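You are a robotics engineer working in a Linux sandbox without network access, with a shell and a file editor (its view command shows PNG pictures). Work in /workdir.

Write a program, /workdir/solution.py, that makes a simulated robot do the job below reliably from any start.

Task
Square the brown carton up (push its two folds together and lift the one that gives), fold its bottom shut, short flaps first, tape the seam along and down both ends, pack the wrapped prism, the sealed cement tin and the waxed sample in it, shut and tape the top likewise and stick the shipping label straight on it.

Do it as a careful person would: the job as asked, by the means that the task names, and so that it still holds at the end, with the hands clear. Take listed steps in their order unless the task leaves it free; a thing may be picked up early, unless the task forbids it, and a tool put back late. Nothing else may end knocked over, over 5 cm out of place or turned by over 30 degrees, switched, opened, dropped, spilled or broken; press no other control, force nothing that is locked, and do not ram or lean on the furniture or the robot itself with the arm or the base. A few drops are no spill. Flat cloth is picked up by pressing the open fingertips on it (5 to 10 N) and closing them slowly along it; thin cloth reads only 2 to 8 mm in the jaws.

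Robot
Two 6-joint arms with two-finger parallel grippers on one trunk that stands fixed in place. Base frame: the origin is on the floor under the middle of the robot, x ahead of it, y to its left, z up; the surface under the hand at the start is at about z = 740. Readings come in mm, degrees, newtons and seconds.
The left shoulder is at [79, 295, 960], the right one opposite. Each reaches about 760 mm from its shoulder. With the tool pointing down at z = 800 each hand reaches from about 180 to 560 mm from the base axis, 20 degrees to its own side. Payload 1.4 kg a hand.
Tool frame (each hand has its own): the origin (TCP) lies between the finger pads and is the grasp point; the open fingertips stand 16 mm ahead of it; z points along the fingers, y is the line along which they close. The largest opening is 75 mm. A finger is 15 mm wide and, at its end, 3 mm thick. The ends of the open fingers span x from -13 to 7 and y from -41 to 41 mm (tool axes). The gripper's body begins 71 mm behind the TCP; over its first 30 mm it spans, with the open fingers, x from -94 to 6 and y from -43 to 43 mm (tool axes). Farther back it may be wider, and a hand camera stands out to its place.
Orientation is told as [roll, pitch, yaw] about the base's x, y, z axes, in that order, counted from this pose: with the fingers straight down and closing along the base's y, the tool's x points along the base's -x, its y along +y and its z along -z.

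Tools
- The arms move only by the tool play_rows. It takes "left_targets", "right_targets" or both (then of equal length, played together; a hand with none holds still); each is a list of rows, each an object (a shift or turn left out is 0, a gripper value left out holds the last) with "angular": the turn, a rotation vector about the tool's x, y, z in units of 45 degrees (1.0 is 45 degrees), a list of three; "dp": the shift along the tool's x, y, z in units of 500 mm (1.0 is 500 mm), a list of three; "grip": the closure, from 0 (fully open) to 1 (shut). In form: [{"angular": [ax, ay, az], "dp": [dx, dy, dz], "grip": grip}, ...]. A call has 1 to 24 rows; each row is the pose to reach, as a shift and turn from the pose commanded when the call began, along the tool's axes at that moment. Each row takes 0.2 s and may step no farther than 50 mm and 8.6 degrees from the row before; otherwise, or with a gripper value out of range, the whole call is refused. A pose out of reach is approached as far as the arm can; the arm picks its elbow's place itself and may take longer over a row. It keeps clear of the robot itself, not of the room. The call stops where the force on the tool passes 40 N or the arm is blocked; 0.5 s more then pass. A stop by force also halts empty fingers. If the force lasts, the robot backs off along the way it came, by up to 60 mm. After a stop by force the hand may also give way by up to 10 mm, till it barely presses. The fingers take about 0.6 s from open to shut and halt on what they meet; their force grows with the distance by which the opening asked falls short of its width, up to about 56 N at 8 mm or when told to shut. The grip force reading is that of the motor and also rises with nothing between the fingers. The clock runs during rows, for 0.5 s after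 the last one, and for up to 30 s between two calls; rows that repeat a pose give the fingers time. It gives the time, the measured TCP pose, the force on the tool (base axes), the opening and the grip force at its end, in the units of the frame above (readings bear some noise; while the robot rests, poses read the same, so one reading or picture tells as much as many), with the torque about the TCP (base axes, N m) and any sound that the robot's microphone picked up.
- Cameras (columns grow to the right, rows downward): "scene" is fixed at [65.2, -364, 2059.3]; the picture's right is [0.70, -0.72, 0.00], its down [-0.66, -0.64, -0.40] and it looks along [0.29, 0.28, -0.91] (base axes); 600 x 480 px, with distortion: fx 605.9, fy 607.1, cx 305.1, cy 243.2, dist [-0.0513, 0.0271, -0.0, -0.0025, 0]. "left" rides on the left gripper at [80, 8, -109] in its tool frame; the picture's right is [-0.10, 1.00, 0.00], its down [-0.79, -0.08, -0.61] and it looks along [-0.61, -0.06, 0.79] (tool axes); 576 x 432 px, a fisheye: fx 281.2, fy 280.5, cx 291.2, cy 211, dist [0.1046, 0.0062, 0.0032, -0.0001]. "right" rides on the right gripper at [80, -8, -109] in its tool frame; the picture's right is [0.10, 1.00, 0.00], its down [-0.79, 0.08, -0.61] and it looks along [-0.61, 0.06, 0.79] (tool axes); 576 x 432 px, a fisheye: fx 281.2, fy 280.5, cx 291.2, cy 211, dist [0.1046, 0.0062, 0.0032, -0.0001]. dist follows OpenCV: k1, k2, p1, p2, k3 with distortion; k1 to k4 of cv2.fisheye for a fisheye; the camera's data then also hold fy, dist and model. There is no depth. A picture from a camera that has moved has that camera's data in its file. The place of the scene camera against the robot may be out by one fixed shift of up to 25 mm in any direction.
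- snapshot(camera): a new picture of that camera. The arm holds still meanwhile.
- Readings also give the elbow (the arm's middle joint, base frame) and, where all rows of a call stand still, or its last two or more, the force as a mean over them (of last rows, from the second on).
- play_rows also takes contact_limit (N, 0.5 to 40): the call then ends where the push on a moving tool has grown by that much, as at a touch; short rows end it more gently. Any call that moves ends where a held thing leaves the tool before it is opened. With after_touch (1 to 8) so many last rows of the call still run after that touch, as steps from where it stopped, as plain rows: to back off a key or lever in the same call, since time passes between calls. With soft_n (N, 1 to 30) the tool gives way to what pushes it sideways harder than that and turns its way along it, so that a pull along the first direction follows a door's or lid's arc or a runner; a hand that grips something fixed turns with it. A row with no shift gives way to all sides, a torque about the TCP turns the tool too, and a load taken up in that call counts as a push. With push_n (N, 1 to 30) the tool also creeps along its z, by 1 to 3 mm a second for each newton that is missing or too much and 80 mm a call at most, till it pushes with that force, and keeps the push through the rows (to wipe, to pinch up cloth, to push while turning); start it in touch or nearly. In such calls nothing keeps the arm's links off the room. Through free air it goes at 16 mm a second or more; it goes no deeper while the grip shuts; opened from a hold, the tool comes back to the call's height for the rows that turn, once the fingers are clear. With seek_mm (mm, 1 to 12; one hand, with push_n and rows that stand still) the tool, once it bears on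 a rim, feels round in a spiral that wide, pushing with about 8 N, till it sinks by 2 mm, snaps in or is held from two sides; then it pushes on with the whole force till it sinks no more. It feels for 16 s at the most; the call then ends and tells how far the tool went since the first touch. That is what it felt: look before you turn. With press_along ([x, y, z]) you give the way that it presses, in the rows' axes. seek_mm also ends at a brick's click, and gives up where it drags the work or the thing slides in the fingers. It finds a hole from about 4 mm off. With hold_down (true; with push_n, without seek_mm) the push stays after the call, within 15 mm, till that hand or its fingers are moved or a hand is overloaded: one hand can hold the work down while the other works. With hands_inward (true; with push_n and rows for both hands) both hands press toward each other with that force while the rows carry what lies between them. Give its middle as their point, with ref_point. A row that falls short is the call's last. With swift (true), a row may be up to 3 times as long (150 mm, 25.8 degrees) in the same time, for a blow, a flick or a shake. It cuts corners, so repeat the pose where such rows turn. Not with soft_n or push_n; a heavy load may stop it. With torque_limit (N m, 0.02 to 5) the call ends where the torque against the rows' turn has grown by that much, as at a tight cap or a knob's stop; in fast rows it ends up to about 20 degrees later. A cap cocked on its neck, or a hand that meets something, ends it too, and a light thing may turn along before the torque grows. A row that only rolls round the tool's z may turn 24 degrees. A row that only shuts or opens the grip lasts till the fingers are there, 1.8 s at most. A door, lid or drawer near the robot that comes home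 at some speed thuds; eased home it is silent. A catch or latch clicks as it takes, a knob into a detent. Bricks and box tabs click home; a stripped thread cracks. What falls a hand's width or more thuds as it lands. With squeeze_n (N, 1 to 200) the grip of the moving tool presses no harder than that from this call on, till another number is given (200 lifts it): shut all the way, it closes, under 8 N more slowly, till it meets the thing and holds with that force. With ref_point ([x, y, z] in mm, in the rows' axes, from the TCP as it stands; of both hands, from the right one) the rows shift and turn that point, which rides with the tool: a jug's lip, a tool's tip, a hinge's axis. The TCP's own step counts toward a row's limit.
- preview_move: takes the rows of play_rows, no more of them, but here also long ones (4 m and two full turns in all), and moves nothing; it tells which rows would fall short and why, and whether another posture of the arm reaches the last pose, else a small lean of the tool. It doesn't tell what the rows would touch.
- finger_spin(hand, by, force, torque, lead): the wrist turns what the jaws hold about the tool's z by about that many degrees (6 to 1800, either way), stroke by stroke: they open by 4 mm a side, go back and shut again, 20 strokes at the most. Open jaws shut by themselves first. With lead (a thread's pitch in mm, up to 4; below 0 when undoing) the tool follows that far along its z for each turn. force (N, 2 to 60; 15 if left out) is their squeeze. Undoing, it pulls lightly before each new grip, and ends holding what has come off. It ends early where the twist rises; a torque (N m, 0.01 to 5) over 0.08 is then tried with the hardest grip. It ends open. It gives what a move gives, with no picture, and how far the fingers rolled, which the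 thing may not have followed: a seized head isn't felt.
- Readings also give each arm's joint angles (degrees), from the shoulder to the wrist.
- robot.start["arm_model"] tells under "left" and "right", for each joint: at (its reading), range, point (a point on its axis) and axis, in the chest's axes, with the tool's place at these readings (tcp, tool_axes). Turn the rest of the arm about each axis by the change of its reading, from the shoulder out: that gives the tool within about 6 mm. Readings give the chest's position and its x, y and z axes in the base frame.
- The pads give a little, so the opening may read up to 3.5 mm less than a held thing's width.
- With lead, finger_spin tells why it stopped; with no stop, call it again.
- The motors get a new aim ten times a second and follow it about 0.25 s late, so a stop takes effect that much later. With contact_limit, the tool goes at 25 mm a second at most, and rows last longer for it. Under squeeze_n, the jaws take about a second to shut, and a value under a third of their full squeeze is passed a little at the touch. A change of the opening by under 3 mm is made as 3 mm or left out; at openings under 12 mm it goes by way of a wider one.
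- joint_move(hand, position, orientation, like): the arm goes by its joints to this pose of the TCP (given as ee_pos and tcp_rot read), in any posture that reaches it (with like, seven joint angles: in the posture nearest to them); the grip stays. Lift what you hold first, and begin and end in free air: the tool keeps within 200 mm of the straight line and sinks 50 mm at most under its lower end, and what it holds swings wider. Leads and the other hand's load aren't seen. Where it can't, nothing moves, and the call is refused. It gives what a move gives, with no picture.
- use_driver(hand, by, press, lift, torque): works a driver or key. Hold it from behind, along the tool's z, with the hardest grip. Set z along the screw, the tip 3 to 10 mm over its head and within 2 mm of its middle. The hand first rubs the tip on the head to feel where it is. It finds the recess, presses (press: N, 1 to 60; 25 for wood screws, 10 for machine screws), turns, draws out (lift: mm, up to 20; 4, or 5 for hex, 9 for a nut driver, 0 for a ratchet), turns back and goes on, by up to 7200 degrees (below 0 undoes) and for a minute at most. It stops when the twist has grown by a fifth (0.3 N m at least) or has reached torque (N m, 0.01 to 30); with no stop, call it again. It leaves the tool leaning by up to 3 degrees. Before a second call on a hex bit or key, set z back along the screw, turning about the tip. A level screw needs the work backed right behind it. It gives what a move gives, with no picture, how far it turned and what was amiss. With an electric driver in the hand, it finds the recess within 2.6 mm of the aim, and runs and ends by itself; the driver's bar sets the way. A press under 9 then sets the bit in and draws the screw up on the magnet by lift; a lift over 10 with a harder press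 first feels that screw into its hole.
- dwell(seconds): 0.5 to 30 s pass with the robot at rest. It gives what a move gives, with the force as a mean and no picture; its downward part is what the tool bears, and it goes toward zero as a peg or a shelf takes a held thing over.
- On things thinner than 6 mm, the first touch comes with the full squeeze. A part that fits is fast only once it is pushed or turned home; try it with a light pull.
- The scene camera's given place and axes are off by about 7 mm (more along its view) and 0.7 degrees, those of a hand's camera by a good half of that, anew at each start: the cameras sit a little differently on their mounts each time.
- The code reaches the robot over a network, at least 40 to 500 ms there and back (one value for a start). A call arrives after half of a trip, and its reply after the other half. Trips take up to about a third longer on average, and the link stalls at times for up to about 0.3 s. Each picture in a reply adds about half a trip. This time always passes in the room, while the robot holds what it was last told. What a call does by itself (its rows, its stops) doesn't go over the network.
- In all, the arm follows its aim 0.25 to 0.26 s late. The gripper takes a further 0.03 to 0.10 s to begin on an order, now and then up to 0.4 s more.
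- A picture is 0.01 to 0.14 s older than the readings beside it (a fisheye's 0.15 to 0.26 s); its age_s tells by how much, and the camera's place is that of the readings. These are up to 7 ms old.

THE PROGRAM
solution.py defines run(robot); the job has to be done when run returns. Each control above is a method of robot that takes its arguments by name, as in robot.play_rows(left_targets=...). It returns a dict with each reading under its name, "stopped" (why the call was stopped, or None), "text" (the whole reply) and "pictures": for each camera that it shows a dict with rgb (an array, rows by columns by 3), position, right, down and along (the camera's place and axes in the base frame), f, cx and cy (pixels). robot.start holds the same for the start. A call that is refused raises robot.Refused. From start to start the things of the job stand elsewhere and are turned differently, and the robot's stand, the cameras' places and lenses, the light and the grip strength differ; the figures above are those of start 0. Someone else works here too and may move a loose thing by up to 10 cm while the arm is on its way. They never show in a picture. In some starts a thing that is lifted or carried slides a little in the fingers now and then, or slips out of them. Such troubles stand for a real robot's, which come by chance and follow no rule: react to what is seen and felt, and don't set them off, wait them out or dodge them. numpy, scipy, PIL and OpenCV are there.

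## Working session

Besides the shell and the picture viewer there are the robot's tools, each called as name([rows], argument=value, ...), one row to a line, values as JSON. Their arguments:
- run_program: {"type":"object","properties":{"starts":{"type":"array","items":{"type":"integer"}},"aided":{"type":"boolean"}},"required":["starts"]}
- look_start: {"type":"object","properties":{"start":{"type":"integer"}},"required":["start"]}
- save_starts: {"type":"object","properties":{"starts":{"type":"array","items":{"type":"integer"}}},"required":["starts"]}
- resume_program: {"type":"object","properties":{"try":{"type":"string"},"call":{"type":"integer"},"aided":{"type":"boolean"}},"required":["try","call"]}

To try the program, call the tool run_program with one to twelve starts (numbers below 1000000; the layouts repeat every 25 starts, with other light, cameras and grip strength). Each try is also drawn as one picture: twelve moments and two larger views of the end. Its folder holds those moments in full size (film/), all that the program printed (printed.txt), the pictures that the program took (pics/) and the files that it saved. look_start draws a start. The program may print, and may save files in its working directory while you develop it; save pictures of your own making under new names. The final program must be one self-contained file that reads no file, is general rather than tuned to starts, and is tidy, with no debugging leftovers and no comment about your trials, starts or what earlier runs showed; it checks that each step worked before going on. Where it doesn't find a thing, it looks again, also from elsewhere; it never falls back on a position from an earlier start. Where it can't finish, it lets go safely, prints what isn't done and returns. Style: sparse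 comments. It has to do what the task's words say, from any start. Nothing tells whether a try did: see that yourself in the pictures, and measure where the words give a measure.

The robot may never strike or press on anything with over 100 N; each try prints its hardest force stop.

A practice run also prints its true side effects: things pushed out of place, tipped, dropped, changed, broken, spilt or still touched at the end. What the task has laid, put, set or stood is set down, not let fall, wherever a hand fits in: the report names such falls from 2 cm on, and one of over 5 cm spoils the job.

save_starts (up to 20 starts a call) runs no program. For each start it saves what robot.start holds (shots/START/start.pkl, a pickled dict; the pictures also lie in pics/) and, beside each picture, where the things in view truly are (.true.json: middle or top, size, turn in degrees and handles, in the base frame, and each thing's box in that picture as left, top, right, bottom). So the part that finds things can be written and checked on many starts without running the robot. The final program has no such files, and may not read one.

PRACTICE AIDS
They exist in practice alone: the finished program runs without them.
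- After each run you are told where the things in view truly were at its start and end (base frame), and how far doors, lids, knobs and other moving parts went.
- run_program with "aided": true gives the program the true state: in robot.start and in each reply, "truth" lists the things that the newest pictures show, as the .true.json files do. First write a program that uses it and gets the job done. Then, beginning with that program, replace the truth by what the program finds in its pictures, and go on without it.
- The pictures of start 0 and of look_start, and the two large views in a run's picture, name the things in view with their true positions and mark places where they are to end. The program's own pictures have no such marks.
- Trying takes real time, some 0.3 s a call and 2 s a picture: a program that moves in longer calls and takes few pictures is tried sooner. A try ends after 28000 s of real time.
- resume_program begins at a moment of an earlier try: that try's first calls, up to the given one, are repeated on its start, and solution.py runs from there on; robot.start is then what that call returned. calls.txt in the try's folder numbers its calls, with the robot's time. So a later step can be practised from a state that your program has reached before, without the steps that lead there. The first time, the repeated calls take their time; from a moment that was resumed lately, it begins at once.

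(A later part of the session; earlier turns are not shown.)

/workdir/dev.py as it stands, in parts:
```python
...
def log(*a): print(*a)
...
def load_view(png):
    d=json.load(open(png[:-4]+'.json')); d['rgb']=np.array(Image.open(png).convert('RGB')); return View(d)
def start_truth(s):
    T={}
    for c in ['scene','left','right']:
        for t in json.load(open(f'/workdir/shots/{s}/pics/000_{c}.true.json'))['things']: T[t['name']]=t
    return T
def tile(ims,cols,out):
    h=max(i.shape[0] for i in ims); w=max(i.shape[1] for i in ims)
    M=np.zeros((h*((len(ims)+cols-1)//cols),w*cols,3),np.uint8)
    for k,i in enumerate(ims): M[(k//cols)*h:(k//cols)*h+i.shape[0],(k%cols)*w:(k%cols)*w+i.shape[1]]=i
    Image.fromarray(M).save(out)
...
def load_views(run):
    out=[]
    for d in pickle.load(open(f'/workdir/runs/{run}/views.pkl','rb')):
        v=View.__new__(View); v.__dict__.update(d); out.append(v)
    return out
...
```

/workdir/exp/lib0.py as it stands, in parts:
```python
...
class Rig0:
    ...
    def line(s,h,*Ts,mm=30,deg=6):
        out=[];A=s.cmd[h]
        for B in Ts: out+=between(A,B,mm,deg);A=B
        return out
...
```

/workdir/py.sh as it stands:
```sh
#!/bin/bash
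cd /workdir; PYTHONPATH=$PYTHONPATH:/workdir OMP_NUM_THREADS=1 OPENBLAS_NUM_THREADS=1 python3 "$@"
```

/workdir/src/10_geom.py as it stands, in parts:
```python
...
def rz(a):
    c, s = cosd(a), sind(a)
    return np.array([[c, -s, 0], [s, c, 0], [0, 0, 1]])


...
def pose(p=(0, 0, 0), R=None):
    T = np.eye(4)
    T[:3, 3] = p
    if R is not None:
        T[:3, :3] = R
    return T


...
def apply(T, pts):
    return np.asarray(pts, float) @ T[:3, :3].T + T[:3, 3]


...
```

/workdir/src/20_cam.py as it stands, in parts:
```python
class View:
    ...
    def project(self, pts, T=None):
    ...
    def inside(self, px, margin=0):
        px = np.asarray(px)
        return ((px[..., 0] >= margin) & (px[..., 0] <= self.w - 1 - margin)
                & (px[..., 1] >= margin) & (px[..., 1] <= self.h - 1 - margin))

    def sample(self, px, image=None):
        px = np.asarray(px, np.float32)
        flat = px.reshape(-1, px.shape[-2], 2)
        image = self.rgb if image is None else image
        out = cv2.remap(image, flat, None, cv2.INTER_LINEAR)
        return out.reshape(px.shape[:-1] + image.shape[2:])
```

View /workdir/v/a.png

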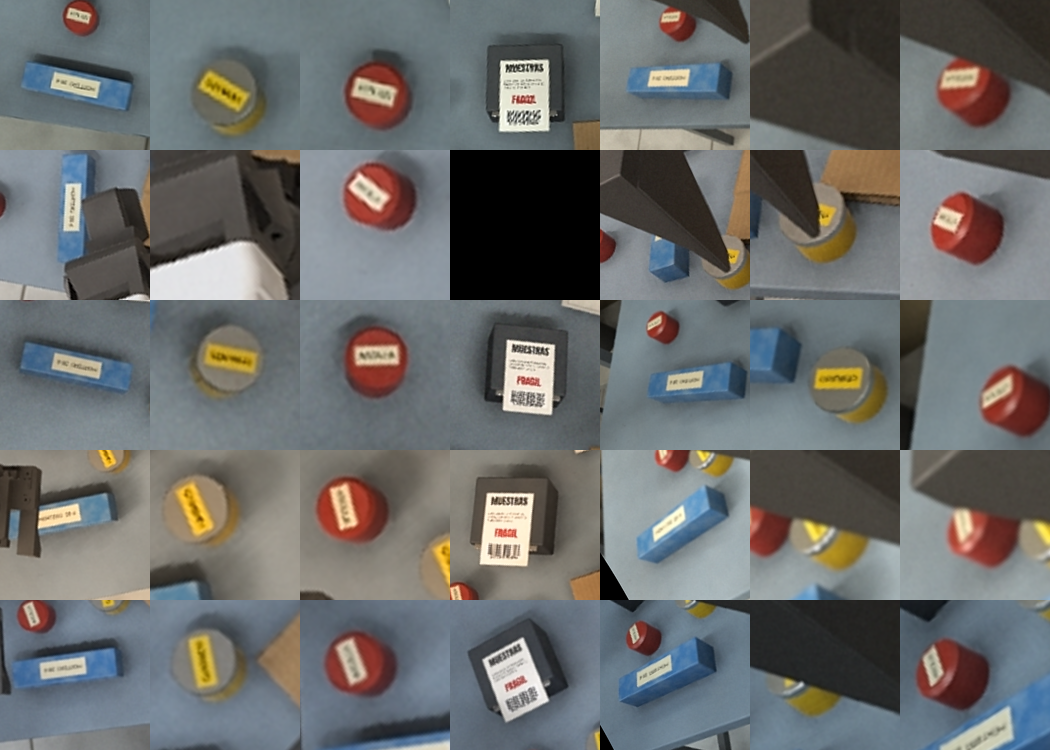

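```bash
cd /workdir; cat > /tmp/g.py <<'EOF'
from dev import *
np.set_printoptions(precision=2)
def feat(v):
    f=np.log(cv2.GaussianBlur(v.rgb.astype(np.float32),(0,0),.7)+8); r,g,b=f[...,0],f[...,1],f[...,2]
    return np.dstack([r-b,g-(r+b)/2,(r+g+b)/3])
def table(v):
    X,Y=np.meshgrid(np.arange(380,800,8.),np.arange(-450,350,8.)); px=v.project(np.dstack([X,Y,0*X+740])); c=v.sample(px,feat(v))[v.inside(px,3)]
    c=c[c[:,2]>np.median(c[:,2])-.25]; w=np.percentile(c[:,0],20); return np.median(c[abs(c[:,0]-w)<.06],0)
from collections import defaultdict
C=defaultdict(list); TT=[]
for s in range(25):
    v=load_view(f'shots/{s}/pics/000_scene.png'); t=table(v); TT.append(t); F=feat(v)-t
    for th in json.load(open(f'shots/{s}/pics/000_scene.true.json'))['things']:
        l,u,r,b=map(int,th['box']); n=th['name']
        if 'flap' in n or 'inside' in n or 'left wall' in n or 'right wall' in n or n=='brown carton': continue
        C[n].append(F[max(u,0):b,max(l,0):r].reshape(-1,3))
    C['all'].append(F[::6,::6].reshape(-1,3))
print('table',np.min(TT,0),np.median(TT,0),np.max(TT,0))
for n,c in C.items():
    c=np.vstack(c).astype(np.float32); _,lab,cen=cv2.kmeans(c,7 if n=='all' else 5,None,(3,30,.001),3,cv2.KMEANS_PP_CENTERS)
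    print(n[:16],len(C[n]),*[f"{(lab==k).mean():.2f}{cen[k]}" for k in np.argsort(cen[:,0])])
for r in('036_start28','037_start19','053_start20'):
    print(r,*[v.camera[0]+str(table(v)) for v in load_views(r)[:11]])
print({k:v for k,v in start_truth(10)['red tape gun'].items()},start_truth(18)['carton leaflet'])
EOF
./py.sh /tmp/g.py
```

```text
Traceback (most recent call last):
  File "/tmp/g.py", line 14, in <module>
    l,u,r,b=map(int,th['box']); n=th['name']
                    ~~^^^^^^^
KeyError: 'box'
```

```bash
cd /workdir && sed -i "s/l,u,r,b=map(int,th\['box'\])/l,u,r,b=map(int,[x for k,x in th.items() if 'box' in k][0])/" /tmp/g.py && ./py.sh /tmp/g.py
```

```text
Traceback (most recent call last):
  File "/tmp/g.py", line 14, in <module>
    l,u,r,b=map(int,[x for k,x in th.items() if 'box' in k][0]); n=th['name']
                    ~~~~~~~~~~~~~~~~~~~~~~~~~~~~~~~~~~~~~~~^^^
IndexError: list index out of range
```

```bash
cd /workdir && python3 -c "
import json;d=json.load(open('shots/0/pics/000_scene.true.json'));print([k for k in d],d['things'][1])"
```

```text
['time_s', 'things'] {'name': 'wrapped prism', 'centre': [268.0, 143.0, 760.0], 'size': [160.0, 40.0, 40.0], 'yaw': -57.0, 'tilt': 0, 'foot_top_z': [740.0, 780.0], 'box': [175, 248, 246, 282]}
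```

```bash
cd /workdir && sed -i "s/\[x for k,x in th.items() if 'box' in k\]\[0\]/th.get('box',[0,0,0,0])/" /tmp/g.py && ./py.sh /tmp/g.py; cat > /tmp/h.py <<'EOF'
from dev import *
ims=[]
for r in('036_start28','037_start19','053_start20'):
    V=load_views(r); v=V[0]; T={}
    for u in V[:13]: T.update(u.truth)
    ims.append(cv2.resize(v.rgb,(450,360)))
    t=T['red tape gun']; G=pose(t['handles'][0],rz(t['yaw']))
v=load_views('099_start20')[0]; t=v.truth['red tape gun']; G=pose(t['handles'][0],rz(t['yaw']))
for z in(13,27):
    X,Y=np.meshgrid(np.arange(-100,280,380/450),np.arange(150,-150,-380/450)); im=v.sample(v.project(apply(G,np.dstack([X,Y,0*X+z])))).copy()
    for x in range(-100,280,50): cv2.line(im,(int((x+100)*450/380),0),(int((x+100)*450/380),400),(0,255,0) if x==0 else (255,255,255),1)
    for y in range(-150,150,50): cv2.line(im,(0,int((150-y)*450/380)),(450,int((150-y)*450/380)),(0,255,0) if y==0 else (255,255,255),1)
    ims.append(im)
ims.append(cv2.resize(v.rgb,(450,338)))
tile(ims,3,'v/a.png')
EOF
./py.sh /tmp/h.py
```

```text
table [-0.22  0.    4.65] [-0.11  0.02  4.83] [0.11 0.06 5.07]
wrapped prism 25 0.24[-0.43  0.03 -0.1 ] 0.43[-0.03 -0.   -0.02] 0.17[ 0.01 -0.   -0.59] 0.06[ 0.22 -0.   -1.14] 0.10[0.26 0.03 0.4 ]
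sealed cement ti 25 0.54[ 0.21  0.02 -0.12] 0.12[ 0.43  0.07 -0.64] 0.16[ 0.67  0.14 -0.11] 0.11[ 1.24  0.37 -0.11] 0.08[ 1.84  0.63 -0.5 ]
waxed sample 25 0.28[ 0.16 -0.05 -0.31] 0.16[ 0.43 -0.01  0.24] 0.14[ 0.59 -0.22 -0.86] 0.14[ 0.69 -0.2  -0.31] 0.28[ 1.07 -0.33 -0.59]
shipping label 25 0.18[ 0.08 -0.   -0.09] 0.24[ 0.11 -0.01 -0.51] 0.06[ 0.13 -0.01 -0.97] 0.37[ 0.19 -0.01  0.55] 0.15[ 0.27 -0.04  0.2 ]
label feeder 21 0.27[ 0.03 -0.   -0.11] 0.33[ 0.09 -0.01 -0.5 ] 0.11[ 0.11 -0.01 -0.98] 0.21[ 0.2  -0.    0.56] 0.08[ 0.28 -0.04  0.18]
brown carton bac 25 0.07[ 0.06 -0.   -0.16] 0.02[ 0.25 -0.01 -0.86] 0.31[ 0.71  0.04 -0.1 ] 0.43[ 0.72  0.05 -0.23] 0.17[ 0.72  0.05 -0.37]
all 25 0.30[ 0.04 -0.   -0.03] 0.16[ 0.18 -0.01 -0.42] 0.15[ 0.2  -0.    0.54] 0.12[0.23 0.   0.22] 0.08[ 0.26  0.   -1.04] 0.16[ 0.59  0.05 -0.24] 0.01[ 1.24 -0.13 -0.45]
red tape gun 1 0.37[ 0.02 -0.    0.01] 0.21[ 0.2  -0.02 -0.46] 0.12[ 0.48 -0.01 -0.81] 0.19[ 1.18  0.09 -0.41] 0.12[ 1.37 -0.4  -0.51]
carton leaflet 1 0.19[ 0.03  0.   -0.19] 0.33[0.27 0.   0.44] 0.13[0.37 0.01 0.06] 0.05[ 0.5   0.05 -0.71] 0.30[ 0.6   0.05 -0.31]
036_start28 s[0.05 0.01 4.96] l[-0.02  0.02  4.56] l[-0.02  0.02  4.67] l[-0.02  0.02  4.56] l[-0.01  0.02  4.57] l[-0.02  0.02  4.64] l[-0.02  0.02  4.57] r[-0.05  0.02  4.96] r[-0.05  0.02  4.91] r[-0.05  0.02  4.99] r[-0.05  0.02  5.  ]
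037_start19 s[-0.08  0.03  4.84] l[-0.03  0.02  4.84] l[-0.04  0.02  4.85] l[-0.04  0.02  4.87] l[-0.04  0.02  4.86] l[-0.04  0.02  4.93] l[-0.03  0.02  4.91] r[-0.13  0.04  4.88] r[-0.12  0.04  4.77] r[-0.13  0.04  4.94] r[-0.13  0.04  4.89]
053_start20 s[0.11 0.02 4.91] l[0.04 0.02 4.84] l[0.03 0.02 4.94] l[0.04 0.02 4.91] l[0.03 0.02 4.85] l[0.03 0.02 4.92] l[0.03 0.02 4.88] r[-0.06  0.03  4.92] r[-0.07  0.03  4.96] r[-0.06  0.03  4.8 ] r[-0.07  0.03  5.03]
{'name': 'red tape gun', 'centre': [559.0, -514.0, 769.0], 'size': [307.0, 125.0, 58.0], 'yaw': 12.0, 'tilt': 0, 'foot_top_z': [740.0, 798.0], 'handles': [[471.0, -551.0, 769.0]], 'box': [2, 116, 123, 296]} {'name': 'carton leaflet', 'centre': [690.0, -410.0, 873.0], 'size': [420.0, 193.0, 265.0], 'yaw': -109.0, 'tilt': 0, 'foot_top_z': [740.0, 1005.0], 'box': [7, 219, 327, 451]}
```

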